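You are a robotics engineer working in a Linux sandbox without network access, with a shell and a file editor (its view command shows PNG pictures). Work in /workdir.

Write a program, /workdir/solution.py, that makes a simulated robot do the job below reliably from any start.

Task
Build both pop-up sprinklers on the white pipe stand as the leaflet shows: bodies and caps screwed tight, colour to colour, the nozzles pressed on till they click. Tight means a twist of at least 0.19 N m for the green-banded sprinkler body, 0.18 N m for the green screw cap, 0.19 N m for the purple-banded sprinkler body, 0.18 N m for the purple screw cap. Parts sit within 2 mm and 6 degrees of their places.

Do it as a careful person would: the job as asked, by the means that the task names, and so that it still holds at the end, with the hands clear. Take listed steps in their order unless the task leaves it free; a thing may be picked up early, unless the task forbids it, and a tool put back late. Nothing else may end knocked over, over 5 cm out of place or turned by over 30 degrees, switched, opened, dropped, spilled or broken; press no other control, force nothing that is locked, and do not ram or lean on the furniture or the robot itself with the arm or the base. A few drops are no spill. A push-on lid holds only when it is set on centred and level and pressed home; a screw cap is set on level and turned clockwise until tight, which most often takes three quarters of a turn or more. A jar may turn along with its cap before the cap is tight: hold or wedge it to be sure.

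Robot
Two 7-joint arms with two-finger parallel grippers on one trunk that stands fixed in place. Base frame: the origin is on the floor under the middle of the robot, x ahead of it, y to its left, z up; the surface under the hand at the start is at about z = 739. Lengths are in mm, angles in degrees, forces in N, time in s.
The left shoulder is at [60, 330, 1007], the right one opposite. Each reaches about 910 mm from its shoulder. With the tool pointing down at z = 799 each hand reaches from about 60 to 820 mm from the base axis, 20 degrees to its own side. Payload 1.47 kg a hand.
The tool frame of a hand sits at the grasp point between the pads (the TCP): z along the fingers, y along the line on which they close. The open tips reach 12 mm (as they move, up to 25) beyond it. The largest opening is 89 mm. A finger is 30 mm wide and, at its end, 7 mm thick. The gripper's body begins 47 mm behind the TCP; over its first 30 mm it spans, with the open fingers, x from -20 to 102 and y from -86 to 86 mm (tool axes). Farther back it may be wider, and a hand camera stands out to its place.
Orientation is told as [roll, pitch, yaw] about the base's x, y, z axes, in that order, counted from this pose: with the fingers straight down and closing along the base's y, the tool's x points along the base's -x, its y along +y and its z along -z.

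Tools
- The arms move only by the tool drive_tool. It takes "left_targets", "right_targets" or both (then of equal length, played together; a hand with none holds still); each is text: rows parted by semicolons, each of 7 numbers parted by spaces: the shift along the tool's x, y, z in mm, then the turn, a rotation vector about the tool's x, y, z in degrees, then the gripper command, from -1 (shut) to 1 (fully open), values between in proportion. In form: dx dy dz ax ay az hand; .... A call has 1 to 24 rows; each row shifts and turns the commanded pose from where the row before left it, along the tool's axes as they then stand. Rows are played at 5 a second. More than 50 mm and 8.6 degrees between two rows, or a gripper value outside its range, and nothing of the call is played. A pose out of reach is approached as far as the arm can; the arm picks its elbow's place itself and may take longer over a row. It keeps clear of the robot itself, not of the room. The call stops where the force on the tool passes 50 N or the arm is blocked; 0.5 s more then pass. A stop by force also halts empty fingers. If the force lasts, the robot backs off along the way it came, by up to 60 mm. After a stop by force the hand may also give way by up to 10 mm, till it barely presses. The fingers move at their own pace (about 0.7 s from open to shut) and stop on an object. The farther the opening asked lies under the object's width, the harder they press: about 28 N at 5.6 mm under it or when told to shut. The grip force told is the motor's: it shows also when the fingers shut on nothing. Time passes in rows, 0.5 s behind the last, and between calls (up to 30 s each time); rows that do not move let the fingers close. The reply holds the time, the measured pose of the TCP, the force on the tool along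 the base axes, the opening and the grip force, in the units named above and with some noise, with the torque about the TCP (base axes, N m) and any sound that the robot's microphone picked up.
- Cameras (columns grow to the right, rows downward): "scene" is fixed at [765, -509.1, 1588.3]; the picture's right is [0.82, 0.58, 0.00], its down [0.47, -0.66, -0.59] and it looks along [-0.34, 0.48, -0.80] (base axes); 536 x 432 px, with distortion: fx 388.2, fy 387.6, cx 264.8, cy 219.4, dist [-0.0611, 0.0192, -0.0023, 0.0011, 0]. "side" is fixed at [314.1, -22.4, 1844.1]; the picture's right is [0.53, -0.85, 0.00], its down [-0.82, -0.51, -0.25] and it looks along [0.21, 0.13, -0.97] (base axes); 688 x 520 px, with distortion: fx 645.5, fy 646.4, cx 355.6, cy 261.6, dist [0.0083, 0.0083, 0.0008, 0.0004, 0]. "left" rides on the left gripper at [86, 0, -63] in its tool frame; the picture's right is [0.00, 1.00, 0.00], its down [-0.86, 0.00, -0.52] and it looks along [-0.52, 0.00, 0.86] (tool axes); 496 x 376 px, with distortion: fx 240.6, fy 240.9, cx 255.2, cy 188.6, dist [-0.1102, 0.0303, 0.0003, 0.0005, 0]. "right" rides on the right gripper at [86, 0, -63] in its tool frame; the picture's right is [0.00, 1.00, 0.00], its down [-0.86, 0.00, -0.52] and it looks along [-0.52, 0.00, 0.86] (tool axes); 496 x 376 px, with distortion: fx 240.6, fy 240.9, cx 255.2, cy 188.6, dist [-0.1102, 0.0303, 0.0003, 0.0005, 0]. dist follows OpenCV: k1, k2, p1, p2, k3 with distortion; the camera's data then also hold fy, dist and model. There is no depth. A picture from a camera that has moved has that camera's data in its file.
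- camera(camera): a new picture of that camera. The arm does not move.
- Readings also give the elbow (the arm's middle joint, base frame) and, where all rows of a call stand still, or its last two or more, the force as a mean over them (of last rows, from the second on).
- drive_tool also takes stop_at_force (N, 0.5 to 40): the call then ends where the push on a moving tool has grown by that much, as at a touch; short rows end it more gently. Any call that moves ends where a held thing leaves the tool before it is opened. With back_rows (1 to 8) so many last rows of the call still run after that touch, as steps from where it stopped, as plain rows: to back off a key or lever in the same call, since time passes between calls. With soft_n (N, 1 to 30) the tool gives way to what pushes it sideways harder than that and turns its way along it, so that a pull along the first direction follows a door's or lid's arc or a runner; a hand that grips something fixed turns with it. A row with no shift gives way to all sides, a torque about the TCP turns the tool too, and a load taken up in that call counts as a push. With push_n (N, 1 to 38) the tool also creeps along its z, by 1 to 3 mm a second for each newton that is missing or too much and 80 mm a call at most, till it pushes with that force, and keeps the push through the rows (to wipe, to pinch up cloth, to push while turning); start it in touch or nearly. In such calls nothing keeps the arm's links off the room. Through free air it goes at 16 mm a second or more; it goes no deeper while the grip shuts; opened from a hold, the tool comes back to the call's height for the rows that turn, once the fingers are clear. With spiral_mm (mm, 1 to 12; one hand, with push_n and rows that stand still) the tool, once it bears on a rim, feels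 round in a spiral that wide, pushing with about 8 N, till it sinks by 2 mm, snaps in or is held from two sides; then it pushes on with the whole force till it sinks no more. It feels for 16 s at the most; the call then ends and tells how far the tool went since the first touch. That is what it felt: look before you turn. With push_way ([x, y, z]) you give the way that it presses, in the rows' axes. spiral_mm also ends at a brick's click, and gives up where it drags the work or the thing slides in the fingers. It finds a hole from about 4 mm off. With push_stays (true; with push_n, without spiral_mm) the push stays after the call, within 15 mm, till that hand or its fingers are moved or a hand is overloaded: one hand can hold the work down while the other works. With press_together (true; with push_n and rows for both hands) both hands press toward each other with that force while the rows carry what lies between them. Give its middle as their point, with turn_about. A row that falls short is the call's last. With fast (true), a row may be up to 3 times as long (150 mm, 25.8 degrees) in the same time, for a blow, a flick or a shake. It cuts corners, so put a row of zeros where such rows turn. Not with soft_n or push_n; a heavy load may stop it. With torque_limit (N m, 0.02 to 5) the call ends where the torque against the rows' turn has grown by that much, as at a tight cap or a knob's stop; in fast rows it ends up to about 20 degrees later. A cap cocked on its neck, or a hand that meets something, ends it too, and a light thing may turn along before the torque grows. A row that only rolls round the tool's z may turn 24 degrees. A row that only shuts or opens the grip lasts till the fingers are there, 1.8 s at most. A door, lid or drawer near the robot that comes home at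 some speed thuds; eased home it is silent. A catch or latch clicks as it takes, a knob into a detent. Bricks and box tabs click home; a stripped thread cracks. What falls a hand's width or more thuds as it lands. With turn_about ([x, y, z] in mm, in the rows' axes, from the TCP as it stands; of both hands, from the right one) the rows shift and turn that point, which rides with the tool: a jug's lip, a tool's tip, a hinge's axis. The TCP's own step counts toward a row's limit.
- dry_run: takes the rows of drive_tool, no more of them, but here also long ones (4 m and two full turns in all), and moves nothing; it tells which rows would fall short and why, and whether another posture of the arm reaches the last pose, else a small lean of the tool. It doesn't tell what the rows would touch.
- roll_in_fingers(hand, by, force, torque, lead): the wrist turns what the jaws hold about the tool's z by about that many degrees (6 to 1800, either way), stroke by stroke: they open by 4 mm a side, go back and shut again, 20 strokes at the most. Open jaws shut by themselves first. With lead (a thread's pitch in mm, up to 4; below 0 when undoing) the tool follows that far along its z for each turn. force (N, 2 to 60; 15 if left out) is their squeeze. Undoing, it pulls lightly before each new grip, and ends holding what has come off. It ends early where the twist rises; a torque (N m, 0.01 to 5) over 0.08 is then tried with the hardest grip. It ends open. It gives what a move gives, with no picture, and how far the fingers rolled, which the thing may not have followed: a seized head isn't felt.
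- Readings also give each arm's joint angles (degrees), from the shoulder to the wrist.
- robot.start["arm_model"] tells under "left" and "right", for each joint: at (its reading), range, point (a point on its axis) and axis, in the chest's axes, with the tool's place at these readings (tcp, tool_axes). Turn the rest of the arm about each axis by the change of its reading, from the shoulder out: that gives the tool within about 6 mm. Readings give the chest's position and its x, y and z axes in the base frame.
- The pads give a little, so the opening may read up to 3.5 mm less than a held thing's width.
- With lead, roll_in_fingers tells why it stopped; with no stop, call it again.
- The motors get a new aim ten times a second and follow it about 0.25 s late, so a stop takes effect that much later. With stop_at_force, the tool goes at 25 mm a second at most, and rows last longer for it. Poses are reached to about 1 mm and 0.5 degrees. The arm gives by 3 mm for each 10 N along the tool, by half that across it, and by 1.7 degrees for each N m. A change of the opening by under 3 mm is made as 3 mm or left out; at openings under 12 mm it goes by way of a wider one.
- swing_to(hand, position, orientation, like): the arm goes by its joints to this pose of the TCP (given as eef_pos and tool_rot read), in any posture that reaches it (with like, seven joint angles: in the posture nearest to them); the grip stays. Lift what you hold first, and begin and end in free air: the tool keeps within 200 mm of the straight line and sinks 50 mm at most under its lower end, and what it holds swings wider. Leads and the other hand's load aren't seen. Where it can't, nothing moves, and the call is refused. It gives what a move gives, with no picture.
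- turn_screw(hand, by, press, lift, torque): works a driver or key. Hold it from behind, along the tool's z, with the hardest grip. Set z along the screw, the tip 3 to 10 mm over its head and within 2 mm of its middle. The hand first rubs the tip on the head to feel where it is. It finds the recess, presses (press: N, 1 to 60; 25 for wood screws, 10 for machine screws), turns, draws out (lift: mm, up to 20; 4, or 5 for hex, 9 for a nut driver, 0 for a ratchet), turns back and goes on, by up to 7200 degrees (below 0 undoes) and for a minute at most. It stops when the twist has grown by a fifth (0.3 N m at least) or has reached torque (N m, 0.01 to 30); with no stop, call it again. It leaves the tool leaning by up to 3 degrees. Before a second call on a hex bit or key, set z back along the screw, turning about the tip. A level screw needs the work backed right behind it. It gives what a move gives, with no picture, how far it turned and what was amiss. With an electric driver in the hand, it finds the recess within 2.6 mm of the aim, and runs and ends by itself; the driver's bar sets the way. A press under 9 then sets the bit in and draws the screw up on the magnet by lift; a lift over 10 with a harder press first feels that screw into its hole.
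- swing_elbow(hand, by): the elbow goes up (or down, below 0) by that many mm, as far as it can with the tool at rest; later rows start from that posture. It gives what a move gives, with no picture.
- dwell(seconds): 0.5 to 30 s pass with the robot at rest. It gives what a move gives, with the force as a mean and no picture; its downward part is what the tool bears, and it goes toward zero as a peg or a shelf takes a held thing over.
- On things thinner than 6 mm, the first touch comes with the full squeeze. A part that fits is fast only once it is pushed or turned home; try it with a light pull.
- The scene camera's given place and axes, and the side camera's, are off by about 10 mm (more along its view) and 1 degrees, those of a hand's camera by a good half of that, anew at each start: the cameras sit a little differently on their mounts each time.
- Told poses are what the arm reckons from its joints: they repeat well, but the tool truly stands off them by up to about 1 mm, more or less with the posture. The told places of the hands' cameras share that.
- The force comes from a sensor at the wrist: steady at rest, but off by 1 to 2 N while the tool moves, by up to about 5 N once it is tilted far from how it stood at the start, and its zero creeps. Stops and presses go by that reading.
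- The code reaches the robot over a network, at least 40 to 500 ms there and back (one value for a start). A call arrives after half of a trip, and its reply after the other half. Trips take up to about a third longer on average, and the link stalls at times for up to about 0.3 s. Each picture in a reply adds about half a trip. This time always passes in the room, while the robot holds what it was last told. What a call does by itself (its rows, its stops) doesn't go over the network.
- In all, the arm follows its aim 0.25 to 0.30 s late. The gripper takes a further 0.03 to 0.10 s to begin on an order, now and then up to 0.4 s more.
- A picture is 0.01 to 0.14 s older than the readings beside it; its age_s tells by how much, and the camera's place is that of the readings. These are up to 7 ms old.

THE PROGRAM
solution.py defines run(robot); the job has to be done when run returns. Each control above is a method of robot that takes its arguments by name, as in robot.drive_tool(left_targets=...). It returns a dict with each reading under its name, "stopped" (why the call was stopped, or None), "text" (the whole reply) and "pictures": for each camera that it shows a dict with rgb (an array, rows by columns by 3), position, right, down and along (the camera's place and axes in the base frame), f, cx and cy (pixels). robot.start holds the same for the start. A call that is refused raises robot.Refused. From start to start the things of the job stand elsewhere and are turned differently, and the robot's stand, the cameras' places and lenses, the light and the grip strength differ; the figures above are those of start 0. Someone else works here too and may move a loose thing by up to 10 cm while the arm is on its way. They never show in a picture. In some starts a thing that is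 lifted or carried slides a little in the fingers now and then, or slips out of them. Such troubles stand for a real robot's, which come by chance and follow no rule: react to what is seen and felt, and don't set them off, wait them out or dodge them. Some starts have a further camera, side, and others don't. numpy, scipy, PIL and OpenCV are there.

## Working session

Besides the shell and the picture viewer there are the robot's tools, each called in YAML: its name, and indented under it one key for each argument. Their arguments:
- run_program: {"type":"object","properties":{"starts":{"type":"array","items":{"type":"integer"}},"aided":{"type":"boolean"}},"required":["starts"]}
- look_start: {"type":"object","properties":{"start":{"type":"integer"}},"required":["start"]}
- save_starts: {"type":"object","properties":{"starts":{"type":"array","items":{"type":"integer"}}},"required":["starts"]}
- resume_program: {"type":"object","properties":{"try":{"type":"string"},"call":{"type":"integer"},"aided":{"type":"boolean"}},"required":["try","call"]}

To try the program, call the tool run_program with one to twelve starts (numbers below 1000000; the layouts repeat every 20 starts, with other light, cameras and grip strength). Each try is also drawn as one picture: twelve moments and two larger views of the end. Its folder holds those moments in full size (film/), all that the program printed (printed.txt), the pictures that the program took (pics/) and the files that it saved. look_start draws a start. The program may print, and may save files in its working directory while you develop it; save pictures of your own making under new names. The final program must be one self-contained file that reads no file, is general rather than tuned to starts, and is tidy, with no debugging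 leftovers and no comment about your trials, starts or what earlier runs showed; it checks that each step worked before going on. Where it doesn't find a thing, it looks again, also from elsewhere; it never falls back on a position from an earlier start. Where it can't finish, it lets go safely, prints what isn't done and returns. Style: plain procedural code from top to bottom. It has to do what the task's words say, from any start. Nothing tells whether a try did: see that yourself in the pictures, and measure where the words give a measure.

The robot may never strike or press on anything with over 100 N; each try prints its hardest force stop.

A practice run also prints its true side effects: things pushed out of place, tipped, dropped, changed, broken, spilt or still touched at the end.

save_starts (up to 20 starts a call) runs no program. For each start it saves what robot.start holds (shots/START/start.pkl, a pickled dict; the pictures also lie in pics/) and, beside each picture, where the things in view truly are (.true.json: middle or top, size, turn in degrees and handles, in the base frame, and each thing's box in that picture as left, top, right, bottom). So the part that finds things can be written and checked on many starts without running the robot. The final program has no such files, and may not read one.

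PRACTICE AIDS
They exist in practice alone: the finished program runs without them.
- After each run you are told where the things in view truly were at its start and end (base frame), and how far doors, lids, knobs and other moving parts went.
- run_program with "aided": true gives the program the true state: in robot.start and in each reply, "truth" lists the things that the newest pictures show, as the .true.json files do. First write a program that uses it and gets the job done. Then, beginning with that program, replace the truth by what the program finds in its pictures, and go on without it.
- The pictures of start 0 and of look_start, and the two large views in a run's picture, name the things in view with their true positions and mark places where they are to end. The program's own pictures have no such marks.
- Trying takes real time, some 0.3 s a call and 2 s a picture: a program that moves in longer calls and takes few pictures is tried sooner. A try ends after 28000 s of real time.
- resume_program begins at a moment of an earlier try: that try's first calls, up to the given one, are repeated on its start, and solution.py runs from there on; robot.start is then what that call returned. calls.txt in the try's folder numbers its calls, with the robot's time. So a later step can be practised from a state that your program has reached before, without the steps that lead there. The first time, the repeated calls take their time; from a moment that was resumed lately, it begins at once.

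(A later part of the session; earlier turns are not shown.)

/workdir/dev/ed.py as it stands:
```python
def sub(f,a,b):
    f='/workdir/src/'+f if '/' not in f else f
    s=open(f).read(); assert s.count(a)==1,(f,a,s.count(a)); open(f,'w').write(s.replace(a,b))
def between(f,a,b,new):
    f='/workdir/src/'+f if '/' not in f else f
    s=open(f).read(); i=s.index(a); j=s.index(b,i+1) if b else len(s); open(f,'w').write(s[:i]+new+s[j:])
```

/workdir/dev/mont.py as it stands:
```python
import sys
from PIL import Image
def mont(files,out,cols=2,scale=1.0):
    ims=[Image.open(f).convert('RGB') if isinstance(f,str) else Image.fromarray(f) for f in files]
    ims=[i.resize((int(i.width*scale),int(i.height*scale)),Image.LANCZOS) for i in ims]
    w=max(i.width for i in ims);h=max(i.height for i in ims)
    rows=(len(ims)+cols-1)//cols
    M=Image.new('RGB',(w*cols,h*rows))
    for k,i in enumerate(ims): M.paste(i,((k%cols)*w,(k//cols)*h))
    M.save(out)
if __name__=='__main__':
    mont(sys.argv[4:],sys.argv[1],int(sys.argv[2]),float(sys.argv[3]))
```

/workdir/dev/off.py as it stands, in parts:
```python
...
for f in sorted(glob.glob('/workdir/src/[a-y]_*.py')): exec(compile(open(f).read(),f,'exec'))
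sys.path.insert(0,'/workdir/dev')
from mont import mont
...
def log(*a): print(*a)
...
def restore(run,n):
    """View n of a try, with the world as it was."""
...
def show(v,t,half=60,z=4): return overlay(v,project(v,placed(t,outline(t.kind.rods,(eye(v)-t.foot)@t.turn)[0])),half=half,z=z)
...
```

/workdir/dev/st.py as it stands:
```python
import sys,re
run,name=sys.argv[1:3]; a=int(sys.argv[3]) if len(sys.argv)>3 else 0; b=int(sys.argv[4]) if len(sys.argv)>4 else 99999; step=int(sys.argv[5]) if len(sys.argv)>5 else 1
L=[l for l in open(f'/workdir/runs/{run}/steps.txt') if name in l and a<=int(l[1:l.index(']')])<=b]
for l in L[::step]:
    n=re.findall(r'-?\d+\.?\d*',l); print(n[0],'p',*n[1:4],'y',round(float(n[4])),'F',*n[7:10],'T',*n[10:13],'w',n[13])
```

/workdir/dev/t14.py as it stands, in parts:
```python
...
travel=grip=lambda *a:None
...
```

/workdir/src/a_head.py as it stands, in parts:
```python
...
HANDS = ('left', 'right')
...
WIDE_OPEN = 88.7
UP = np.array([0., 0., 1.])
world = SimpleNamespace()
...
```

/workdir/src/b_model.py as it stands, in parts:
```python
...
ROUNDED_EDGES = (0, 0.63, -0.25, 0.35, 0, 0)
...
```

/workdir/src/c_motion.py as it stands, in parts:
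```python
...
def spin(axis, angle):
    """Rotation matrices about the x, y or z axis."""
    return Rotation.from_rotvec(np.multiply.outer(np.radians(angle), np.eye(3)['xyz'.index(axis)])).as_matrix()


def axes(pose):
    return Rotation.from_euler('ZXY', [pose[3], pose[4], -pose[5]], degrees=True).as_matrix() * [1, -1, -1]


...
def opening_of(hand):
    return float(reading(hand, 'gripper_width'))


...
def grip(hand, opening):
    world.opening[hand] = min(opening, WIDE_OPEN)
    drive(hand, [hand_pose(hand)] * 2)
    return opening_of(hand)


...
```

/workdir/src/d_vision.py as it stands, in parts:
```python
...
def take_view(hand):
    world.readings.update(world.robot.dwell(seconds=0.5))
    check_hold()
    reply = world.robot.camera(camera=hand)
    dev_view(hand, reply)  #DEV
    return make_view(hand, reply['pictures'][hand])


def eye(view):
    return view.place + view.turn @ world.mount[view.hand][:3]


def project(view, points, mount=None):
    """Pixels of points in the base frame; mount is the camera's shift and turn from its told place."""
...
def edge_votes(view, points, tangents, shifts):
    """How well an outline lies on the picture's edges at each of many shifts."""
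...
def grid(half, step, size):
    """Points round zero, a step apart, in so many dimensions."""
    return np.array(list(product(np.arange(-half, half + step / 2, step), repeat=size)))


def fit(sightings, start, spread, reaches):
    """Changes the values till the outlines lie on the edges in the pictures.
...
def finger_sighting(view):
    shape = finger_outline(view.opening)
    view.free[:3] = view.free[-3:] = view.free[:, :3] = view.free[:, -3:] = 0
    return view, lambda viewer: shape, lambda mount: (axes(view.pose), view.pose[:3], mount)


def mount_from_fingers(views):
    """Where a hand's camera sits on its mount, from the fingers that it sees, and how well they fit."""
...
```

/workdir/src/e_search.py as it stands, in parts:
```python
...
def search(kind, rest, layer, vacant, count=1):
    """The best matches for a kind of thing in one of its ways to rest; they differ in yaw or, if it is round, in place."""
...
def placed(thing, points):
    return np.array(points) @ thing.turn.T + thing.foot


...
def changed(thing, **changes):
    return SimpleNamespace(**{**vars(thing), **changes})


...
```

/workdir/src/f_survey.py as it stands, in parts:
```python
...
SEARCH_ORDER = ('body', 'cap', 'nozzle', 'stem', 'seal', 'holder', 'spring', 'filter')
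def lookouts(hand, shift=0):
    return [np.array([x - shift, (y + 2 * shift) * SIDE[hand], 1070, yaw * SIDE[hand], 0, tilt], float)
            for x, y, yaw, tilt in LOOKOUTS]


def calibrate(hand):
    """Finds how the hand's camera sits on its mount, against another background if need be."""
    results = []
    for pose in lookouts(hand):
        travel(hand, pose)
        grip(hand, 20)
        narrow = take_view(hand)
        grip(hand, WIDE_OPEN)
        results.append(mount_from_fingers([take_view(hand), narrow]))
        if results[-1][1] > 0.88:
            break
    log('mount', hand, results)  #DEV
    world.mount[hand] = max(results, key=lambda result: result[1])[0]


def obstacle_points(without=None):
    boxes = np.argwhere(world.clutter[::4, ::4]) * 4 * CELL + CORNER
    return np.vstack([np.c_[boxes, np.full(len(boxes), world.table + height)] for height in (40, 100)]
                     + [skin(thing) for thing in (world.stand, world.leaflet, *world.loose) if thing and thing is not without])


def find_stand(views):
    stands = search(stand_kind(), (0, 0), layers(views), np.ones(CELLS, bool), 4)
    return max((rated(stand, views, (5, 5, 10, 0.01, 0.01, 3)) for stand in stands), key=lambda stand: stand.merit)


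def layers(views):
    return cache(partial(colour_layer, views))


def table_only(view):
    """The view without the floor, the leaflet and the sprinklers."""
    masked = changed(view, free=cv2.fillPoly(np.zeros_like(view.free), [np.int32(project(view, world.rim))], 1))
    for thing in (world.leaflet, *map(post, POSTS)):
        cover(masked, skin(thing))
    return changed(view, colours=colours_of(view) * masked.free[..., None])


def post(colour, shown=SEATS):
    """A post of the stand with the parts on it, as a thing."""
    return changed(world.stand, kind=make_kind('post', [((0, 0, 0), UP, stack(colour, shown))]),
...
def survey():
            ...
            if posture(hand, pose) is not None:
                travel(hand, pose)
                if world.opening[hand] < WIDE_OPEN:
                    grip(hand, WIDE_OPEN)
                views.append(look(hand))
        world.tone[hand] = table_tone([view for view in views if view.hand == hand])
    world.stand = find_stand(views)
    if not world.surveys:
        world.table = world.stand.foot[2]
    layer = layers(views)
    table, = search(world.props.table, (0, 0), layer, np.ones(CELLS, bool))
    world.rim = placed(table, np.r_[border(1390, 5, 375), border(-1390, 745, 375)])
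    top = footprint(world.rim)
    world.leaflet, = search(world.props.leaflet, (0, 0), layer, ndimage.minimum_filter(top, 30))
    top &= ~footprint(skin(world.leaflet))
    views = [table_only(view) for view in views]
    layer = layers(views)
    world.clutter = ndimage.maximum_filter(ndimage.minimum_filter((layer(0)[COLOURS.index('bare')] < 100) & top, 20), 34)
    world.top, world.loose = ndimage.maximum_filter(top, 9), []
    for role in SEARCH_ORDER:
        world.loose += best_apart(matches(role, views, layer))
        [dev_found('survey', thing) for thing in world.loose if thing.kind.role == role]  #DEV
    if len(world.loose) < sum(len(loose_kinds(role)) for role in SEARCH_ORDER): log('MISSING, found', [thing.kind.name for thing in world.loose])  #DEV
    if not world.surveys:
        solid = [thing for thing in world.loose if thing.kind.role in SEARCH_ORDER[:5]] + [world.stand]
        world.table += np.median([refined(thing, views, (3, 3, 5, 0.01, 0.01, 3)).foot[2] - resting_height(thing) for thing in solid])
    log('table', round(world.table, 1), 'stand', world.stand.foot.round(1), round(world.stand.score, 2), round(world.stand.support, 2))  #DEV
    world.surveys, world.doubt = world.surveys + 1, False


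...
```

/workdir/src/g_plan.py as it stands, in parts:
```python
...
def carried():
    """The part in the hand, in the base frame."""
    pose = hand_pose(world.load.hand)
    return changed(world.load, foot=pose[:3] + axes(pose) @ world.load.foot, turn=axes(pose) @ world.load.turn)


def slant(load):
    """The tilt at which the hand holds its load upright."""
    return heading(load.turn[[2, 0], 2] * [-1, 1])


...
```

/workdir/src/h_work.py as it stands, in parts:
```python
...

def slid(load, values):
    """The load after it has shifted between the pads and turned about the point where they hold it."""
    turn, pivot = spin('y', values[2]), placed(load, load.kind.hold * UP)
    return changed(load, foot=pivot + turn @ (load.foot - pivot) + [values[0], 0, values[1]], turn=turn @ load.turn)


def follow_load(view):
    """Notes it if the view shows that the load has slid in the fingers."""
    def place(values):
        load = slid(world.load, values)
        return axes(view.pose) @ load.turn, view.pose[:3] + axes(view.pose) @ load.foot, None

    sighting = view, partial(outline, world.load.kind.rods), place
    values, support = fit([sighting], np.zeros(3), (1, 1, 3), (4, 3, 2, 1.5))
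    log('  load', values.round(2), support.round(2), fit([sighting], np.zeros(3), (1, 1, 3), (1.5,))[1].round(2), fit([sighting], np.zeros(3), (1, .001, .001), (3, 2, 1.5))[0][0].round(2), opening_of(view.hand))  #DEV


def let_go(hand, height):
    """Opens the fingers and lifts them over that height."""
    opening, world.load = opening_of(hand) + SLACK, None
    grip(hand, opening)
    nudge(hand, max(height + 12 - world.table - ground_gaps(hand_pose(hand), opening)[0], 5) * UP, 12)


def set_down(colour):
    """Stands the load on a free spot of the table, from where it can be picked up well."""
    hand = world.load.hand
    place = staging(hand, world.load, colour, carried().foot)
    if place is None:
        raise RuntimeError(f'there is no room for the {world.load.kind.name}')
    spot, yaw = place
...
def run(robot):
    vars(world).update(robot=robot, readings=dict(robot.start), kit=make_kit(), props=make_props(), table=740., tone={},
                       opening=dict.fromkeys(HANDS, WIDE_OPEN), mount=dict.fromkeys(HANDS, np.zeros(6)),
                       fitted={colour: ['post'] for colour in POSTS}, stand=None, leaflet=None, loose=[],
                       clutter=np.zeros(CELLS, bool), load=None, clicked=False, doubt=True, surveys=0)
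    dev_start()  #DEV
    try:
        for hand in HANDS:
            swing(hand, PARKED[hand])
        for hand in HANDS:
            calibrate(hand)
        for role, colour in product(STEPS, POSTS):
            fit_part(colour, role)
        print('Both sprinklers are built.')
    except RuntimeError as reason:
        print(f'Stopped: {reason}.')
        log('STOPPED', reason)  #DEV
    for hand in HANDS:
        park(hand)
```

```bash
cd /workdir && for r in 018_start0 018_start48 018_start30; do echo $r; grep -a "FITTED\|CHECK\|tamp" runs/$r/log.txt | awk '/FITTED/{printf "\n"} {$1="";$2=""; printf "%s", $0}' | cut -c1-160; echo; done; python3 dev/st.py 018_start30 filter 1680 | tail -22
```

```text
018_start0

  FITTED green body [0. 0.3 5.4] [0.3 2. 5. ] False  CHECK [0.33 0.46 1.79] 0.45 0.89
  FITTED purple body [-0.7 -0.6 5. ] [-2.7 0.6 6.3] False  CHECK [0.19 0.68 2.11] 0.62 0.9
  FITTED short stem [0.8 0.1 5.4] [-1.2 -1.4 6.3] False  CHECK [0.04 0.03 0.48] 0.34 0.86
  FITTED tall stem [0.4 1. 5.4] [-1.6 -1.1 6.2] False  CHECK [ 0.5 -0.54 1.13] 0.33 0.85
  FITTED short spring [ 0.5 -1. 78.6] [-0.2 -0.2 4.3] False
  FITTED tall spring [ 0.2 0. 113.5] [-0.9 -0.4 5.2] False
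  FITTED seal [ 0.8 -0.8 15. ] [ 0. -0.4 12. ] False  CHECK [ 0.07 -0.28 1.24] 0.48 0.55
  FITTED seal [ 0.7 -0. 15. ] [-1.1 -1.1 11.1] False  CHECK [ 0.02 -0.16 0.61] 0.29 0.67
  FITTED green cap [ 0.4 0.5 12.4] [-1.9 -2.1 7.3] False  CHECK [ 0.7 0.28 -0.8 ] 0.29 0.64
  FITTED purple cap [-0.1 0.2 11.8] [-2. -0.7 6.2] False  CHECK [-0.12 0.01 -2.57] 0.23 0.69
  FITTED filter [ 0.1 -0.6 10.9] [-0.6 -0.3 2.6] False  CHECK [ 0.06 0.54 -0.22] 0.51 0.37
  FITTED filter [0.6 0.9 9.2] [ 0.9 -0.1 4.1] False  CHECK [-0.36 -0.25 -0.55] 0.33 0.22
  FITTED yellow nozzle [ 0.8 -0.5 5. ] [-2.1 0.8 18.2] True  CHECK [ 0.31 -0.27 -0.1 ] 0.42 0.95
  FITTED red nozzle [-0.3 1. 3. ] [-1. 1.6 20.5] False  CHECK [-0.72 0.54 -0.26] 0.38 0.94

018_start48

  FITTED green body [ 0.1 -0.3 4.7] [-4.3 1.2 8. ] False  CHECK [0.06 0.58 0.92] 0.58 0.84
  FITTED purple body [ 1.6 -0.7 5.1] [ 0.9 -2.5 3.8] False  CHECK [-1.15 -0.42 2.27] 0.65 0.86
  FITTED short stem [ 0.4 -0.3 5. ] [-0.6 0.2 2.8] False  CHECK [-0.58 0.15 1.01] 0.42 0.84
  FITTED tall stem [-0.4 0. 5. ] [-1. -1.4 4. ] False  CHECK [0.51 1.58 0.91] 0.51 0.81
  FITTED short spring [-0.7 0.7 20.8] [-3.2 1.2 7.7] False
  FITTED tall spring [ 0.2 1.5 113.6] [-0.1 -0.6 3.5] False
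  FITTED seal [ 3.3 -0.2 13.8] [-2. 1. 18.3] False  CHECK [-0.38 1.1 0.5 ] 0.62 0.53
  FITTED seal [ 1. -0. 17.8] [-0.6 -1.9 16.7] False  CHECK [-0.59 0.72 -0.71] 0.31 0.61
  FITTED green cap [-0.4 -0.1 12. ] [-0.3 -1.8 5.1] False  CHECK [-0.41 0.35 -0.27] 0.38 0.64
  FITTED purple cap [ 0.2 0.6 11.2] [-0.2 -1.2 4.9] False  CHECK [-0.17 0.01 -0.75] 0.25 0.69
  FITTED filter [-1. 1.2 9.8] [0.3 0.1 3.2] False  CHECK [0.19 0.4 4.34] 0.94 0.59
  FITTED filter [-0.6 -0.2 10.9] [ 0.3 -0.2 3.7] False  CHECK [0.75 0.19 0.31] 0.31 0.08
  FITTED yellow nozzle [0. 0.4 3.8] [-0.2 -0.8 16.8] True  CHECK [-0.06 0.35 -0.89] 0.41 0.94
  FITTED red nozzle [1.2 1.4 4.7] [-0.5 -0.5 14.1] True  CHECK [-0.34 -0.15 -0.08] 0.37 0.94

018_start30

  FITTED green body [2.5 0.1 5. ] [ 3.3 -2. 3.7] False  CHECK [-1.26 -1.02 2.02] 0.6 0.86
  FITTED purple body [-0.4 1. 5.7] [3.3 1.5 4. ] False
  FITTED short stem [-0.8 -0.2 4.9] [-2.1 0.7 5.3] False  CHECK [-0.72 -0.5 1.67] 0.44 0.85
  FITTED tall stem [ 0.2 -0.3 5. ] [-0.3 0.3 4.2] False  CHECK [0.49 0.18 0.48] 0.43 0.84
  FITTED short spring [ 0.6 -1.1 78.4] [-0.5 0.2 4. ] False
  FITTED tall spring [ 0.7 0.8 24. ] [-0.3 -0.6 3.1] False
  FITTED seal [ 0.8 -0.2 15.2] [-0.6 0.3 11.5] False  CHECK [-0.64 -0.18 1.18] 0.55 0.59
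  FITTED seal [ 0.7 -0.5 14.4] [-1.8 -1. 15.3] False  CHECK [-0.54 -0.44 1.35] 0.47 0.69
  FITTED green cap [-0.5 0.7 11.3] [1. 0.5 4.7] False  CHECK [ 0.03 0.63 -0.56] 0.3 0.65
  FITTED purple cap [ 1.1 -1.3 12.6] [ 2.2 -2.6 1.7] False
  FITTED filter [ 1.2 -0.1 11.7] [-0.5 0.1 2.9] False  CHECK [0.4 0.53 0.57] 0.66 0.59
  FITTED filter [-0.7 0.2 14.4] [ 0.3 -0. 2.7] False  CHECK [-0.33 -0.1 0.78] 0.53 0.0
  FITTED yellow nozzle [-0.7 0.5 3.1] [ 1. -0.5 13.5] True  CHECK [ 0.43 -0.23 2.96] 0.55 0.95
  FITTED red nozzle [ 0.5 -0.5 5.1] [-1.4 0.7 14.8] True  CHECK [-0.21 0.21 -0.43] 0.4 0.92

1693 p -0.8 -0.8 189.7 y 38 F -0.1 -0.1 -0.8 T 0. -0.01 0. w 12.9
1694 p -0.4 -0. 194.9 y 39 F -0. -0.3 0.3 T 0.03 -0. 0. w 12.9
1695 p 0.1 -0.4 193.7 y 38 F -0.2 -0.1 1.6 T 0. -0.01 0. w 12.9
1696 p 0. -0.3 191.8 y 38 F -0.1 -0.1 1.8 T 0. 0.01 0. w 12.9
1697 p 0. -0.2 191.3 y 38 F -0.3 -0.2 3. T -0.01 0.01 0. w 12.9
1698 p 0.1 -0.3 191.2 y 38 F 0.3 0.1 1. T 0. 0.01 0. w 12.9
1698 p 0.6 0.2 195.3 y 39 F -0.2 -0.4 0.1 T 0.04 -0.02 0. w 12.9
1699 p 0.8 0.2 194.3 y 38 F -0.1 -0.2 0.3 T 0.01 -0. 0. w 12.9
1700 p 0. -0.2 192.5 y 38 F 0.6 0.1 0.4 T 0.02 -0.01 0. w 12.9
1701 p 0.3 -0. 191.7 y 38 F 0.1 -0. 2.5 T 0.02 0.01 0. w 12.9
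1702 p 0.3 -0. 190.7 y 38 F -0.1 -0.1 3. T 0.02 -0.01 0. w 12.9
1703 p 0.4 -0.1 190.6 y 38 F 0.1 -0. 1. T 0.01 -0. 0. w 12.9
1704 p 0.2 0.7 194.3 y 39 F -0.1 0. 0.1 T -0. -0.02 0. w 12.9
1704 p 0.7 0. 193.1 y 38 F -0. 0.1 1. T 0. -0.02 0. w 12.9
1705 p -0. 0.1 192.6 y 39 F 0.7 0.1 1.6 T -0.01 -0.04 -0.01 w 12.9
1706 p 0.4 0.3 191.6 y 38 F 0.1 -0. 2.9 T -0.01 -0.05 -0.01 w 12.9
1707 p 0.1 0.4 188.8 y 38 F 0.4 0.1 2. T 0.02 -0.02 0. w 12.9
1708 p 0.2 0.4 187.3 y 39 F 0.3 0.3 2.1 T 0.01 -0.04 0. w 12.9
1708 p 0.2 0.4 187.3 y 38 F 0.3 0.1 2.9 T -0.01 -0.01 0. w 12.9
1709 p 0.3 0.4 185.9 y 38 F 0.3 -0. 2.7 T 0.03 -0.04 0. w 12.9
1709 p 0. 0. 185.9 y 38 F 0.3 -0. 2.7 T 0.03 -0.04 0. w 12.9
1710 p -0. -0.1 185.9 y 39 F 0.4 0. 1.2 T 0.04 -0.01 0.01 w 12.9
```

```bash
cd /workdir && python3 dev/st.py 018_start24 body 470 610 | awk '$5>62.8 || $11<-2' | awk 'NR%3==0' | tail -14;  python3 dev/st.py 018_start24 body 600 612
```

```text
489 p 0.1 0.7 64.2 y 130 F -0.7 0. 0.2 T -0.04 -0.1 -0. w 36.0
498 p -0.6 0.2 61.9 y 130 F -0.3 1.2 -3. T 0.1 -0.1 0.01 w 36.0
507 p 1.6 0.8 61.8 y 130 F -0.5 0.9 -3. T 0.08 -0.12 -0. w 36.0
521 p 0.6 6.2 62.5 y 130 F -0.3 0.5 -4. T 0.17 -0.07 -0.01 w 36.0
532 p -0.5 7.4 61.8 y 130 F -0.1 0.9 -2.8 T 0.09 -0.09 0.01 w 36.0
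548 p 0.1 6.3 62.6 y 130 F -0.5 0.3 -4.1 T 0.19 -0.09 -0.02 w 36.0
558 p 1.9 10.4 62.1 y 130 F 0. 1.3 -2.5 T 0.05 -0.01 -0.01 w 36.0
572 p 2.3 14.6 61.5 y 130 F -0.1 1.2 -2.4 T 0.01 -0.02 -0. w 36.0
588 p -2.3 16.9 62.6 y 130 F -0.4 0.4 -4.1 T 0.15 -0.07 -0. w 36.0
599 p -2. 17.5 61.9 y 130 F 0. 1.4 -2.6 T 0.04 0. -0. w 36.0
600 p -1.9 17.2 61.3 y 130 F 0.2 1.6 -1.6 T -0.05 0. -0. w 36.0
602 p -1.5 17.2 60.5 y 130 F 1.1 2.8 0.4 T -0.18 0.1 0.03 w 36.0
603 p -1.2 17.2 60.3 y 130 F -0.4 2. 3. T -0.18 0.13 -0.01 w 36.0
604 p -1.1 17.2 60.3 y 130 F -0.4 1.7 2.7 T -0.16 0.08 -0.02 w 36.0
605 p -1.2 17.2 60.3 y 130 F 0.8 1.2 0.7 T -0.21 0.06 0.01 w 36.0
606 p -1.7 17.5 60.3 y 130 F 0.2 0.8 -1.5 T -0.18 0.03 0.04 w 36.0
607 p -1.7 17.4 60.3 y 130 F 0.3 0.8 -0.7 T -0.19 0.08 0.02 w 36.0
```

```bash
cd /workdir && python3 - <<'E'
import sys; sys.path.insert(0,'/workdir/dev')
from ed import *
between('f_survey.py','def calibrate(hand):','def obstacle_points','''def calibrate(hand):
    """Finds how the hand's camera sits on its mount, against another background if need be."""
    results = []
    for pose in lookouts(hand):
        travel(hand, pose)
        grip(hand, 20)
        narrow = take_view(hand)
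        grip(hand, WIDE_OPEN)
        views = [take_view(hand), narrow]
        results.append((*mount_from_fingers(views), views))
        if results[-1][1] > 0.88:
            break
    log('mount', hand, [(result[0].round(2), result[1].round(2)) for result in results])  #DEV
    world.mount[hand], _, world.finger_views[hand] = max(results, key=lambda result: result[1])


def adjust(views):
    """Refines the cameras' mounts and the table's height till the fingers and the solid things fit in all views."""
    def mount(view, values):
        return values[6 * HANDS.index(view.hand):][:6]

    def fingers(view, values):
        return axes(view.pose), view.pose[:3], mount(view, values) - ROUNDED_EDGES

    def resting(view, index, values):
        thing, (x, y, yaw) = things[index], values[13 + 3 * index:][:3]
        return spin('z', yaw) @ thing.turn, np.r_[thing.foot[:2] + [x, y], values[12] + thing.rest[0]], mount(view, values)

    things = [world.stand] + [thing for thing in world.loose if thing.kind.role in SEARCH_ORDER[:5]]
    sightings = [(*finger_sighting(view)[:2], partial(fingers, view)) for hand in HANDS for view in world.finger_views[hand]]
    sightings += [(view, partial(outline, thing.kind.rods), partial(resting, view, index))
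                  for view in views for index, thing in enumerate(things)]
    start = np.r_[world.mount['left'], world.mount['right'], world.stand.foot[2], np.zeros(3 * len(things))]
    values, _ = fit(sightings, start, np.full(len(start), 3), (3, 3, 2, 2, 1.5, 1.5))
    log('adjust', (values - start)[:13].round(2))  #DEV
    world.mount, world.table = dict(zip(HANDS, values[:12].reshape(2, 6))), values[12]
    for index, thing in enumerate(things):
        thing.turn, thing.foot, _ = resting(views[0], index, values)


''')
sub('f_survey.py',"        world.table = world.stand.foot[2]\n","        adjust(views)\n")
between('f_survey.py',"        solid = [thing","    log('table'","        adjust(views)\n")
sub('h_work.py',"table=740., tone={},","table=740., tone={}, finger_views={},")
E
cat > /tmp/q4.py <<'E'
exec(open('/workdir/dev/off.py').read())
import re
out=[]
for r in sys.argv[1:]:
    txt=open(f'runs/{r}/log.txt').read(); e=int(re.search(r'p(\d+)\] table',txt).group(1))
    F=[restore(r,n) for n in range(1,e-11)]
    for v in F: v.free[:]=1
    world.finger_views={h:[v for v in F if v.hand==h] for h in HANDS}
    V=[restore(r,n) for n in range(e-11,e+1)]; restore(r,e+1); M0=dict(world.mount); t0=world.table
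    adjust(V); M=world.mount; dz=world.table-t0
    pickle.dump((M,world.table),open(f'runs/{r}/adj.pkl','wb'))
    res={}
    for m in re.finditer(r'p(\d+)\]   load',txt):
        n=int(m.group(1)); view=restore(r,n); row=[]
        if abs(slant(world.load))>1 or f'p{n}]   TRUTH load' in txt: continue
        world.load.foot[2]-=dz
        for mm in (M0,M):
            world.mount=mm
            def place(values):
                load = slid(world.load, values)
                return axes(view.pose) @ load.turn, view.pose[:3] + axes(view.pose) @ load.foot, None
            val,s=fit([(view, partial(outline, world.load.kind.rods), place)], np.zeros(3), (3,3,5), (4, 3, 2, 1.5,1.5))
            row+=[*val,s[0]]
        res.setdefault((world.load.kind.role,view.hand),[]).append(row)
    for k,v in res.items(): print(r[-2:],k[0],k[1][0],len(v),np.mean(v,0)[:3].round(1),np.mean(v,0)[4:].round(1),'sd',np.std(v,0)[4:7].round(1))
E
OMP_NUM_THREADS=1 python3 /tmp/q4.py 018_start0 018_start24 & OMP_NUM_THREADS=1 python3 /tmp/q4.py 018_start30 018_start48 >/tmp/q.out; wait; cat /tmp/q.out
```

```text
adjust [-0.04  0.22  0.15  0.12  0.1   0.01 -0.15 -0.2   0.12 -0.15  0.15  0.07  0.17]
t0 body l 6 [ 1.3 -0.9 -0.2] [ 1.3 -0.9 -0.1  0.7] sd [0.6 0.8 0.6]
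t0 stem r 6 [-1.   0.2  0.5] [-1.2  0.2  0.3  0.8] sd [0.4 0.1 0.1]
t0 spring l 3 [ 1.  -0.9 -0.6] [ 1.1 -1.  -0.1  0.8] sd [0.2 0.3 0.2]
t0 spring r 3 [ 0.5 -0.6  0.2] [-0.  -0.2  0.1  0.8] sd [1.7 1.9 0.4]
t0 seal l 3 [-0.7  0.4 -1.2] [-0.6  0.2 -0.8  0.7] sd [0.3 0.3 0.4]
t0 seal r 3 [-1.   0.2 -1.2] [-1.6  0.6 -1.5  0.7] sd [0.3 0.4 0.4]
t0 cap r 6 [ 0.  -0.4  0.3] [-0.1 -0.4  0.1  0.8] sd [0.3 0.4 0.2]
t0 filter l 6 [-1.5  0.7 -2.2] [-1.3  0.7 -2.3  0.9] sd [0.8 0.7 1.7]
t0 filter r 6 [-1.6  0.5 -1.8] [-2.1  0.9 -1.8  0.8] sd [1.  1.1 1.3]
t0 nozzle l 6 [ 0.  -0.5  0.7] [ 0.1 -0.4  0.8  0.7] sd [0.6 0.6 0.7]
adjust [ 0.23  0.14  0.67 -0.21 -0.05  0.09  1.46  0.98  2.62  0.26 -0.07  0.03 -2.15]
adjust [ 0.3   0.06  0.64 -0.18 -0.04 -0.01 -0.34 -0.38  1.36 -0.38  0.29 -0.18  0.78]
30 body l 3 [ 0.5 -1.2 -0.6] [-0.1 -1.  -0.8  0.7] sd [0.1 0.3 0.2]
30 body r 3 [ 1.1 -1.2 -0.5] [ 0.3 -0.4 -1.   0.4] sd [0.1 0.3 0.2]
30 stem l 3 [-0.6  0.4  0.8] [-1.4  0.8  0.7  0.6] sd [0.4 0.6 0.3]
30 spring l 3 [-0.1  0.3 -0.9] [-0.8  0.7 -1.2  0.8] sd [0.2 0.2 0.3]
30 seal l 3 [-0.3  0.8 -0.7] [-1.   1.1 -1.   0.7] sd [0.4 0.5 0.6]
30 seal r 2 [-0.9 -0.5  0.2] [-3.1  1.5 -1.1  0.7] sd [0.7 0.3 0.4]
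30 cap l 3 [ 0.4 -0.5  0.2] [-0.1 -0.4  0.1  0.8] sd [0.2 0.2 0.5]
30 cap r 3 [ 0.4 -0.   0.3] [-0.9  1.1 -0.2  0.6] sd [0.6 0.5 0.4]
30 filter l 3 [-0.1  0.1 -1.7] [-1.6  1.2 -1.8  0.9] sd [0.8 0.7 0.7]
30 nozzle l 6 [ 0.7 -0.8  0.5] [ 0.1 -0.6  0.7  0.8] sd [0.5 0.7 1.2]
adjust [ 0.06  0.06 -0.09  0.01 -0.02 -0.03 -0.17 -0.31  0.48 -0.21  0.16  0.03  0.42]
48 body l 6 [ 1.1 -0.7 -0.3] [ 0.9 -0.5 -0.2  0.8] sd [0.8 0.9 0.4]
48 stem l 3 [-0.6  1.   0.2] [-0.6  1.   0.2  0.8] sd [0.1 0.1 0.1]
48 stem r 3 [ 0.8 -1.2 -0.2] [-1.1  0.6  0.1  0.6] sd [0.7 0.5 0.3]
48 spring l 3 [ 0.8 -0.8 -0.2] [ 0.8 -0.9 -0.1  0.9] sd [0.2 0.  0.1]
48 spring r 3 [ 1.2 -1.  -0.4] [ 0.8 -0.7 -0.5  0.8] sd [0.3 0.3 0.4]
48 seal l 3 [-1.   1.2 -1.1] [-1.2  1.3 -1.2  0.7] sd [0.6 0.6 0.7]
48 seal r 3 [ 0.1  0.  -1. ] [-0.3  0.4 -1.3  0.6] sd [1.4 1.1 1.2]
48 cap l 3 [ 0.2 -0.1  0.1] [ 0.2 -0.1  0.1  0.8] sd [0.  0.2 0.3]
48 cap r 1 [ 0.4 -0.3 -0. ] [-0.   0.1 -0.3  0.8] sd [0. 0. 0.]
48 filter r 6 [-0.3 -0.  -1.6] [-1.2  0.8 -1.9  0.7] sd [1.  0.9 1.4]
48 filter l 3 [-0.1  0.2 -1.6] [-0.2  0.3 -1.6  0.8] sd [0.6 0.5 2.1]
48 nozzle r 6 [ 0.6 -0.8  2.2] [ 0.2 -0.4  2.1  0.7] sd [0.6 0.7 2.1]
```

```bash
cd /workdir && cat > /tmp/q5.py <<'E'
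exec(open('/workdir/dev/off.py').read())
import re
ims=[]
for r in ('018_start0','018_start30','018_start48'):
    txt=open(f'runs/{r}/log.txt').read(); M,tab=pickle.load(open(f'runs/{r}/adj.pkl','rb')); o=[]
    for m in re.finditer(r'p(\d+)\]   load',txt):
        n=int(m.group(1)); view=restore(r,n); world.mount=M
        if world.load.kind.role not in('filter','nozzle'): continue
        def place(values):
            load = slid(world.load, values)
            return axes(view.pose) @ load.turn, view.pose[:3] + axes(view.pose) @ load.foot, None
        val,s=fit([(view, partial(outline, world.load.kind.rods), place)], np.zeros(3), (.5,.5,5), (4, 3, 2, 1.5,1.5))
        c=carried(); t=[t for t in view.truth if world.load.kind.role in t['name'].split()[-1] and norm(t['centre']-c.foot)<20]
        o.append(f"{world.load.kind.role[0]}{n}:{val[2]:.1f}/{t[0]['tilt'] if t else ''}/{view.pose[5]:.0f}")
        if f'p{n}]   aim' in txt and len(ims)<12: world.load=slid(world.load,val); ims.append(show(view,carried(),35,4))
    print(*o)
mont(ims,'v/a.png',6,.8)
E
python3 /tmp/q5.py
```

```text
f112:-0.5/15/-15 f113:-4.1/1/0 f114:-3.8/1/-0 f115:-0.4/16/-15 f116:-5.2/1/0 f117:-5.1/1/0 f121:0.5/15/-15 f122:-4.6/1/-0 f123:-4.5/1/0 f129:1.0/15/-15 f130:-3.7/1/0 f131:-4.4/1/0 n137:0.8/14/-15 n138:1.8/1/0 n139:0.6/0/-0 n145:0.2/15/-15 n146:0.3/0/0 n147:-0.1/0/-0
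f136:-0.1/15/-15 f137:-3.2/1/-0 f138:0.1/0/-0 f144:-1.9/23/-15 f145:-5.0/10/-0 f146:-0.2/5/8 n152:0.8/15/-15 n153:3.0/0/0 n154:0.3/0/-0 n160:0.7/15/-15 n161:0.1/0/0 n162:0.3/0/-0
f120:0.6/15/-15 f121:-4.3/1/-0 f122:-4.2/1/1 f123:0.7/15/-15 f124:1.0/1/0 f125:-4.0/1/-0 f129:-0.7/15/-15 f130:-4.6/1/-0 f131:-0.0/1/0 f137:0.5/2/-15 f138:-0.6/15/-0 f139:-0.5/2/-16 n145:4.6/15/-15 n146:1.5/0/-0 n147:3.9/0/0 n153:3.4/15/-15 n154:0.9/0/0 n155:1.0/0/-0
```

View /workdir/v/a.png

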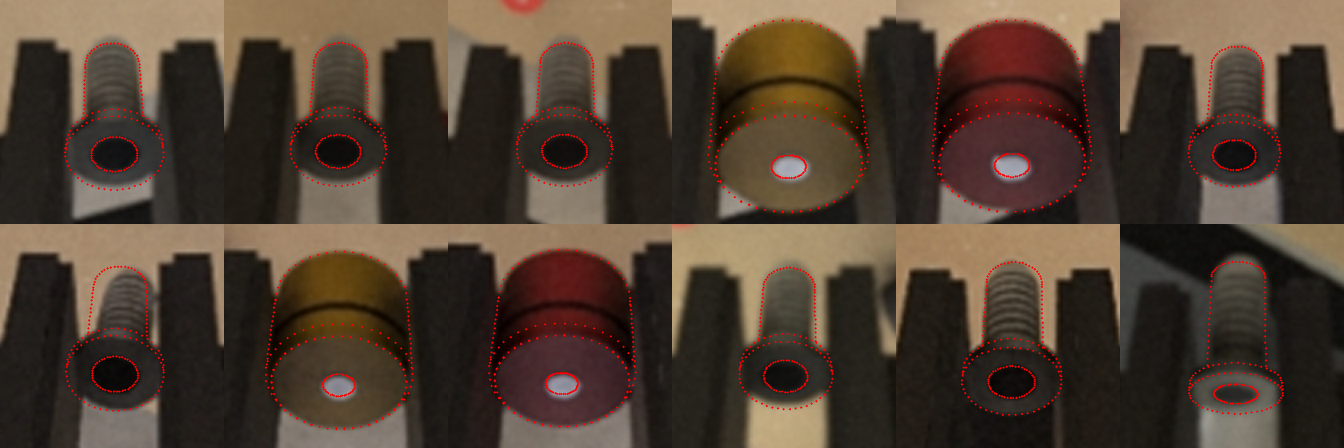

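```bash
cd /workdir && python3 - <<'E'
import sys; sys.path.insert(0,'/workdir/dev')
from ed import *
between('h_work.py','def slid(load, values):','def let_go','''def slid(load, values):
    """The load after it has shifted along the pads' x and z and turned about their y and x."""
    turn, pivot = spin('y', values[2]) @ spin('x', values[3]), placed(load, load.kind.hold * UP)
    return changed(load, foot=pivot + turn @ (load.foot - pivot) + [values[0], 0, values[1]], turn=turn @ load.turn)


def follow_load(view):
    """Notes it if the view shows that the load has slid in the fingers."""
    def place(values):
        load = slid(world.load, values)
        return axes(view.pose) @ load.turn, view.pose[:3] + axes(view.pose) @ load.foot, None

    def edges(values):
        turn, foot, _ = place(values)
        return points @ turn.T + foot, tangents @ turn.T

    shape, held = partial(outline, world.load.kind.rods), carried()
    points, tangents = shape((eye(view) - held.foot) @ held.turn)
    shifts, starts = grid(20, 1, 2), [np.zeros(4)]
    for angle in (0, 5, -5, 10, -10, 15, -15):
        votes = edge_votes(view, *edges([0, 0, angle, 0]), shifts @ axes(view.pose).T[::2])
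        starts += [np.r_[shift, angle, 0] for shift in shifts[np.argsort(-votes)[:1 if angle else 4]]]
    fits = [fit([(view, shape, place)], start, (1, 1, 1, 5), (4, 3, 2, 1.5, 1.5)) for start in starts]
    values, support = max(fits, key=lambda result: np.nan_to_num(result[1][0]) - norm(result[0] * [1, 0.5, 1, 0]) / 60)
    moved = norm(project(view, edges(values * [1, 1, 1, 0])[0]) - project(view, placed(held, points)), axis=1).mean()
    log('  load', values.round(1), support.round(2), fits[0][1].round(2), round(moved, 1), opening_of(view.hand), 'SLID' * int(moved > 2.5))  #DEV
    world.load = slid(world.load, values if moved > 2.5 else values * [0, 0, 0, 1])


''')
E
cat > /tmp/q5.py <<'E'
exec(open('/workdir/dev/off.py').read())
import re
rng=np.random.default_rng(1); L=[]; log=lambda *a:L.append(a)
for r in sys.argv[1:]:
    txt=open(f'runs/{r}/log.txt').read(); M,tab=pickle.load(open(f'runs/{r}/adj.pkl','rb')); N=0; t0=time.time(); mv=[]
    for m in re.finditer(r'p(\d+)\]   load',txt):
        n=int(m.group(1)); view=restore(r,n); world.mount=M; world.load.foot[2]-=tab-world.table; true=world.load
        follow_load(view); N+=1; mv.append(L[-1][4])
        if L[-1][-1] or f'p{n}]   TRUTH load' in txt or abs(L[-1][1][3])>2: print(r[-2:],n,true.kind.name,*L[-1][1:],*re.findall(rf'p{n}\]   TRUTH load(.*)',txt))
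        d=np.r_[rng.uniform(-4,4),rng.uniform(-1,1)*min(15,true.kind.length/3),0,0]; world.load=slid(true,d); follow_load(view)
        e=world.load.foot-true.foot
        if norm(e)>3 and f'p{n}]   TRUTH load' not in txt: print('     sim',n,true.kind.name,d[:2].round(1),'err',e.round(1),round(slant(world.load)-slant(true),1),*L[-1][2:5])
    print(N,round((time.time()-t0)/N/2,1),'s',np.percentile(mv,[50,80,90]))
E
OMP_NUM_THREADS=1 python3 /tmp/q5.py 018_start0 018_start24 & OMP_NUM_THREADS=1 python3 /tmp/q5.py 018_start30 018_start48 >/tmp/q.out; wait; cat /tmp/q.out
```

```text
t0 20 green body [ 0.9 -0.5 -1.2 -0.2] [0.71] [0.7] 0.8 37.2   off [0.1 0.1 0.6] tilt 28 30.1
t0 21 green body [ 0.5 -0.2 -1.3  0. ] [0.77] [0.77] 0.7 37.2   off [ 0.5 -0.2  0.4] tilt 43 44.9
t0 22 green body [ 0.6 -0.3 -1.2 -0.1] [0.77] [0.75] 0.7 37.2   off [ 0.5 -0.3  0.3] tilt 2 0.0
     sim 26 green body [ 2.6 -2.7] err [ 2.6  0.2 -2.7] -0.0 [0.75] [0.72] 1.5
t0 34 purple body [ 0.1 -0.9 -1.5  0.5] [0.71] [0.71] 1.6 37.2   off [-0.4 -0.2  0.5] tilt 38 40.3
t0 35 purple body [ 0.2 -1.  -1.9 -0.3] [0.77] [0.76] 2.0 37.2   off [-0.3 -0.2  1.6] tilt 53 55.5
t0 36 purple body [ 0.3 -0.9 -1.8 -0.2] [0.73] [0.73] 1.5 37.2   off [-0.4 -0.2  1.8] tilt 3 0.1
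     sim 66 short spring [ 1.1 10.6] err [-1.8 -0.2  5.3] 0.4 [0.62] [0.48] 10.7
     sim 74 tall spring [0.1 7.6] err [-0.9  1.   3.1] 0.1 [0.72] [0.63] 6.5
     sim 80 seal [-2.8  3. ] err [-2.8  0.3  3. ] 0.0 [0.66] [0.6] 1.2
     sim 82 seal [-2.5  2.8] err [-2.5 -0.   2.8] 0.0 [0.76] [0.75] 1.1
     sim 98 green cap [ 2.7 -2.6] err [ 2.7  0.  -2.6] -0.0 [0.79] [0.72] 1.6
     sim 112 filter [ 3.2 -1.1] err [-3.2 -0.4  2.3] 0.4 [0.84] [0.65] 4.6
     sim 113 filter [ 0.7 -7. ] err [-3.7 -0.2  2.5] 1.1 [0.91] [0.47] 9.3
     sim 114 filter [1.4 6.1] err [-2.6  0.   1.5] 1.1 [0.91] [0.4] 12.7
     sim 116 filter [ 1.3 -3.7] err [ 1.3  0.2 -3.7] 0.0 [0.82] [0.6] 2.5
     sim 117 filter [ 2.1 -4.2] err [-3.1  0.1  0.7] 4.5 [0.84] [0.61] 2.6
     sim 121 filter [ 2.7 -6.4] err [-3.5  0.2  2.8] 0.4 [0.89] [0.35] 5.9
     sim 122 filter [ 2.6 -4.9] err [-4.8  0.1  3.3] 1.0 [0.89] [0.45] 2.7
     sim 123 filter [-1.  -2.7] err [-3.9 -0.   2.4] 1.0 [0.92] [0.38] 4.2
     sim 130 filter [-0.8 -7.2] err [-2.9 -0.4  1. ] 1.1 [0.9] [0.36] 10.9
t0 131 filter [-4.1  2.3 -0.9  0.7] [0.91] [0.82] 2.7 13.3 SLID
     sim 137 yellow nozzle [-3.2  1.5] err [-3.2 -0.   1.5] -0.0 [0.71] [0.61] 1.8
     sim 146 red nozzle [ 2.5 -1.8] err [ 2.5 -0.2 -1.8] 0.0 [0.84] [0.8] 1.7
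54 0.5 s [1.   1.54 1.77]
24 20 green body [ 0.2 -2.2 -0.9 -1.3] [0.69] [0.55] 4.5 37.3 SLID
24 21 green body [ 1.  -2.3  0.2 -2.6] [0.61] [0.57] 3.2 37.3 SLID
24 22 green body [-0.5 -0.3  0.7  1.2] [0.61] [0.6] 1.2 37.3   off [-0.4 -0.1  3.5] tilt 86 89.9
24 28 green body [-1.7  3.1  5.4  5.6] [0.88] [0.71] 4.9 36.4 SLID
     sim 28 green body [ 1.3 -1.3] err [ 2.4 -4.6  7.2] -5.2 [0.92] [0.71] 5.2
24 32 green body [ 0.1 12.3  0.2 -0.8] [0.76] [0.51] 18.0 36.0 SLID  off [-0.3  0.3 14.3] tilt 15 15.0
24 33 green body [ 2.  10.3 -0.7 -0.9] [0.69] [0.42] 18.2 36.0 SLID  off [ 0.5  0.3 13.5] tilt 1 0.3
24 34 green body [ 0.5 12.1  0.3 -0.2] [0.67] [0.42] 18.4 36.0 SLID  off [-0.3  0.2 14.3] tilt 1 0.1
24 35 green body [ 6.2 11.4 16.4 -1.4] [0.69] [0.24] 30.8 36.0 SLID  off [12.   0.9 13.6] tilt 2 14.8
24 36 green body [ 7.5  8.1 15.4 -0.5] [0.6] [0.29] 28.6 36.0 SLID  off [11.7  0.5 13.5] tilt 18 0.4
24 37 green body [ 7.1 11.3 18.2 -0.6] [0.61] [0.18] 32.8 36.0 SLID  off [13.   0.8 13.2] tilt 5 14.8
24 38 green body [ 2.1  0.3  1.4 -2.8] [0.27] [0.27] 4.4 36.0 SLID  off [14.1  0.1 12.5] tilt 21 0.2
24 39 green body [ 1.8  0.4  2.  -3.6] [0.27] [0.27] 4.2 36.0 SLID  off [14.5 -0.1 12.3] tilt 8 14.7
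24 40 green body [ 1.9  1.1  1.2 -2.6] [0.26] [0.26] 5.2 36.0 SLID  off [14.5  0.2 12.4] tilt 23 0.2
24 41 green body [-0.2 -1.8 10.  -0.1] [0.74] [0.37] 8.5 36.0 SLID  off [ 3.   0.1 -0.5] tilt 4 14.5
24 42 green body [-1.2 -2.1 11.4 -0.3] [0.74] [0.36] 9.9 36.0 SLID  off [ 2.6 -0.1  0.3] tilt 12 0.0
24 43 green body [ 0.1 -0.3 -0.1  0.3] [0.13] [0.13] 0.5 36.0   off [12.5  0.9 -8.9] tilt 34 14.6
24 44 green body [ 0.5 -1.1  0.3 -0.7] [0.16] [0.16] 1.1 36.0   off [12.6 -0.4 -8.3] tilt 49 0.1
24 45 green body [ 19.8 -20.6   1.3   0. ] [0.58] [0.13] 21.7 36.0 SLID  off [ 19.9   0.1 -18.6] tilt 3 0.2
20 0.7 s [ 5.05 19.06 28.82]
30 26 green body [-0.4 -1.3 -0.4 -0.5] [0.8] [0.8] 2.6 37.0 SLID
     sim 76 short spring [-3.7  0.9] err [-3.7  0.7  0.9] -0.0 [0.83] [0.83] 0.9
30 78 short spring [ 0.1 -2.  -0.5 -0.3] [0.79] [0.78] 2.5 22.4 SLID
     sim 84 tall spring [ 0.7 -7.2] err [ 0.7  1.3 -7.2] -0.0 [0.55] [0.55] 1.0
     sim 85 tall spring [2.7 0.3] err [2.7 1.2 0.3] -0.0 [0.77] [0.77] 1.8
     sim 86 tall spring [0.1 7.6] err [-3.6  1.4  5. ] 0.5 [0.74] [0.66] 7.7
     sim 92 seal [-2.8  3. ] err [-2.8 -0.   3. ] 0.0 [0.73] [0.71] 0.5
     sim 94 seal [-2.5  2.8] err [-2.5  0.   2.8] 0.0 [0.71] [0.71] 0.3
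     sim 100 seal [-2.5 -3.9] err [-4.  -0.2  2.4] 1.3 [0.77] [0.25] 8.4
30 101 seal [-4.4  2.8 -1.  -1. ] [0.64] [0.53] 2.5 24.1 SLID  off [-2.7  0.2 -0.1] tilt 0 0.1
30 102 seal [-4.4  2.5 -1.3  0.5] [0.74] [0.61] 3.2 24.1 SLID
     sim 102 seal [ 3.  -0.3] err [-4.  -0.   1.8] 0.9 [0.72] [0.28] 7.5
     sim 110 green cap [ 2.7 -2.6] err [ 2.7 -0.1 -2.6] 0.0 [0.77] [0.7] 1.9
     sim 137 filter [ 0.7 -7. ] err [-2.9  0.1  2.2] 0.9 [0.91] [0.51] 9.1
     sim 138 filter [1.4 6.1] err [-3.1  0.3  2.4] 0.7 [0.9] [0.38] 11.6
30 144 filter [-1.6 -0.5 -0.7 -8.3] [0.61] [0.61] 3.3 12.9 SLID  off [-1.5  1.4 -1.3] tilt 23 22.7
30 145 filter [-6.5  3.7 -0.7 -5.2] [0.88] [0.79] 3.6 12.9 SLID  off [-2.   0.8 -1.3] tilt 10 8.1
30 146 filter [-6.5  3.8 -0.8 -4.7] [0.88] [0.78] 3.5 12.9 SLID  off [-2.5  0.6 -0.4] tilt 5 0.1
     sim 153 yellow nozzle [ 2.6 -3.8] err [ 2.6 -0.2 -3.8] 0.0 [0.84] [0.84] 0.6
48 0.5 s [1.   1.96 2.53]
48 20 green body [ 0.8 -0.5 -0.2  2.2] [0.78] [0.78] 0.7 37.2 
     sim 21 green body [-1.   6.8] err [14.9 -0.6 15.7] -15.0 [0.93] [0.62] 13.3
     sim 22 green body [ 1.2 -2.1] err [-1.6 -1.1  3.2] 0.0 [0.91] [0.64] 6.3
48 34 purple body [-12.4  10.7   0.5   0.2] [0.89] [0.35] 13.5 35.6 SLID  off [-12.6   0.2  10.4] tilt 30 29.8
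48 35 purple body [-12.2  10.7   0.3   0.3] [0.84] [0.28] 13.4 35.6 SLID  off [-12.7  -0.5  10.7] tilt 45 44.9
48 36 purple body [-6.7 -1.2 -4.9  0.4] [0.64] [0.36] 16.1 35.6 SLID  off [-12.   -0.1  10. ] tilt 0 0.3
     sim 67 short spring [2.3 7.8] err [-1.3 -0.2  3.4] 0.6 [0.83] [0.45] 10.9
     sim 89 seal [-1.6  3.2] err [-1.6 -0.2  3.2] 0.0 [0.71] [0.71] 2.4
     sim 90 seal [-3.   2.2] err [-3.   0.   2.2] 0.0 [0.85] [0.84] 1.5
     sim 96 seal [-2.5 -1. ] err [-2.6 -0.7  2.5] 0.8 [0.51] [0.3] 5.5
     sim 97 seal [-2.1  3.2] err [-2.1 -0.4  3.2] -0.0 [0.69] [0.69] 1.8
48 98 seal [-1.6  1.1 -0.7  3.1] [0.66] [0.61] 0.8 23.2 
48 113 purple cap [ 0.2 -3.8  0.3  0.2] [0.79] [0.29] 7.2 44.4 SLID  off [ 0.4  0.4 -3.8] tilt 0 0.2
48 114 purple cap [-0.1 -3.3  0.2 -0.2] [0.74] [0.38] 6.6 44.4 SLID  off [ 0.  -0.1 -4.6] tilt 0 0.4
     sim 121 filter [-3.9 -0.1] err [-4.3 -0.6  3.3] 0.6 [0.71] [0.49] 4.9
     sim 122 filter [ 3.8 -3.1] err [ 3.8 -0.4 -3.1] 0.0 [0.82] [0.59] 2.2
     sim 125 filter [-3.9 -2.9] err [-4.  -0.4  3.3] 0.2 [0.71] [0.33] 9.7
     sim 129 filter [ 4.  -3.5] err [ 4.  -0.4 -3.5] 0.0 [0.91] [0.64] 1.6
48 130 filter [ 0.2 -0.2 -0.1  2.1] [0.78] [0.78] 0.0 12.8 
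     sim 130 filter [2.8 1.6] err [-3.8 -0.7  2. ] 3.9 [0.81] [0.43] 7.6
     sim 137 filter [-1.1  3.8] err [-7.1  0.1  5.2] 0.4 [0.78] [0.48] 6.4
     sim 138 filter [-3.8 -0.8] err [-5.6 -0.   2.8] 4.8 [0.87] [0.56] 4.6
48 139 filter [ 0.1 -0.9 -0.1 -1.6] [0.79] [0.77] 1.2 13.2   off [-1.   0.5 -0.2] tilt 2 0.2
     sim 155 red nozzle [ 2.3 -2.8] err [ 2.3  0.1 -2.8] 0.0 [0.72] [0.65] 1.3
57 0.5 s [0.6  1.08 2.3 ]
```

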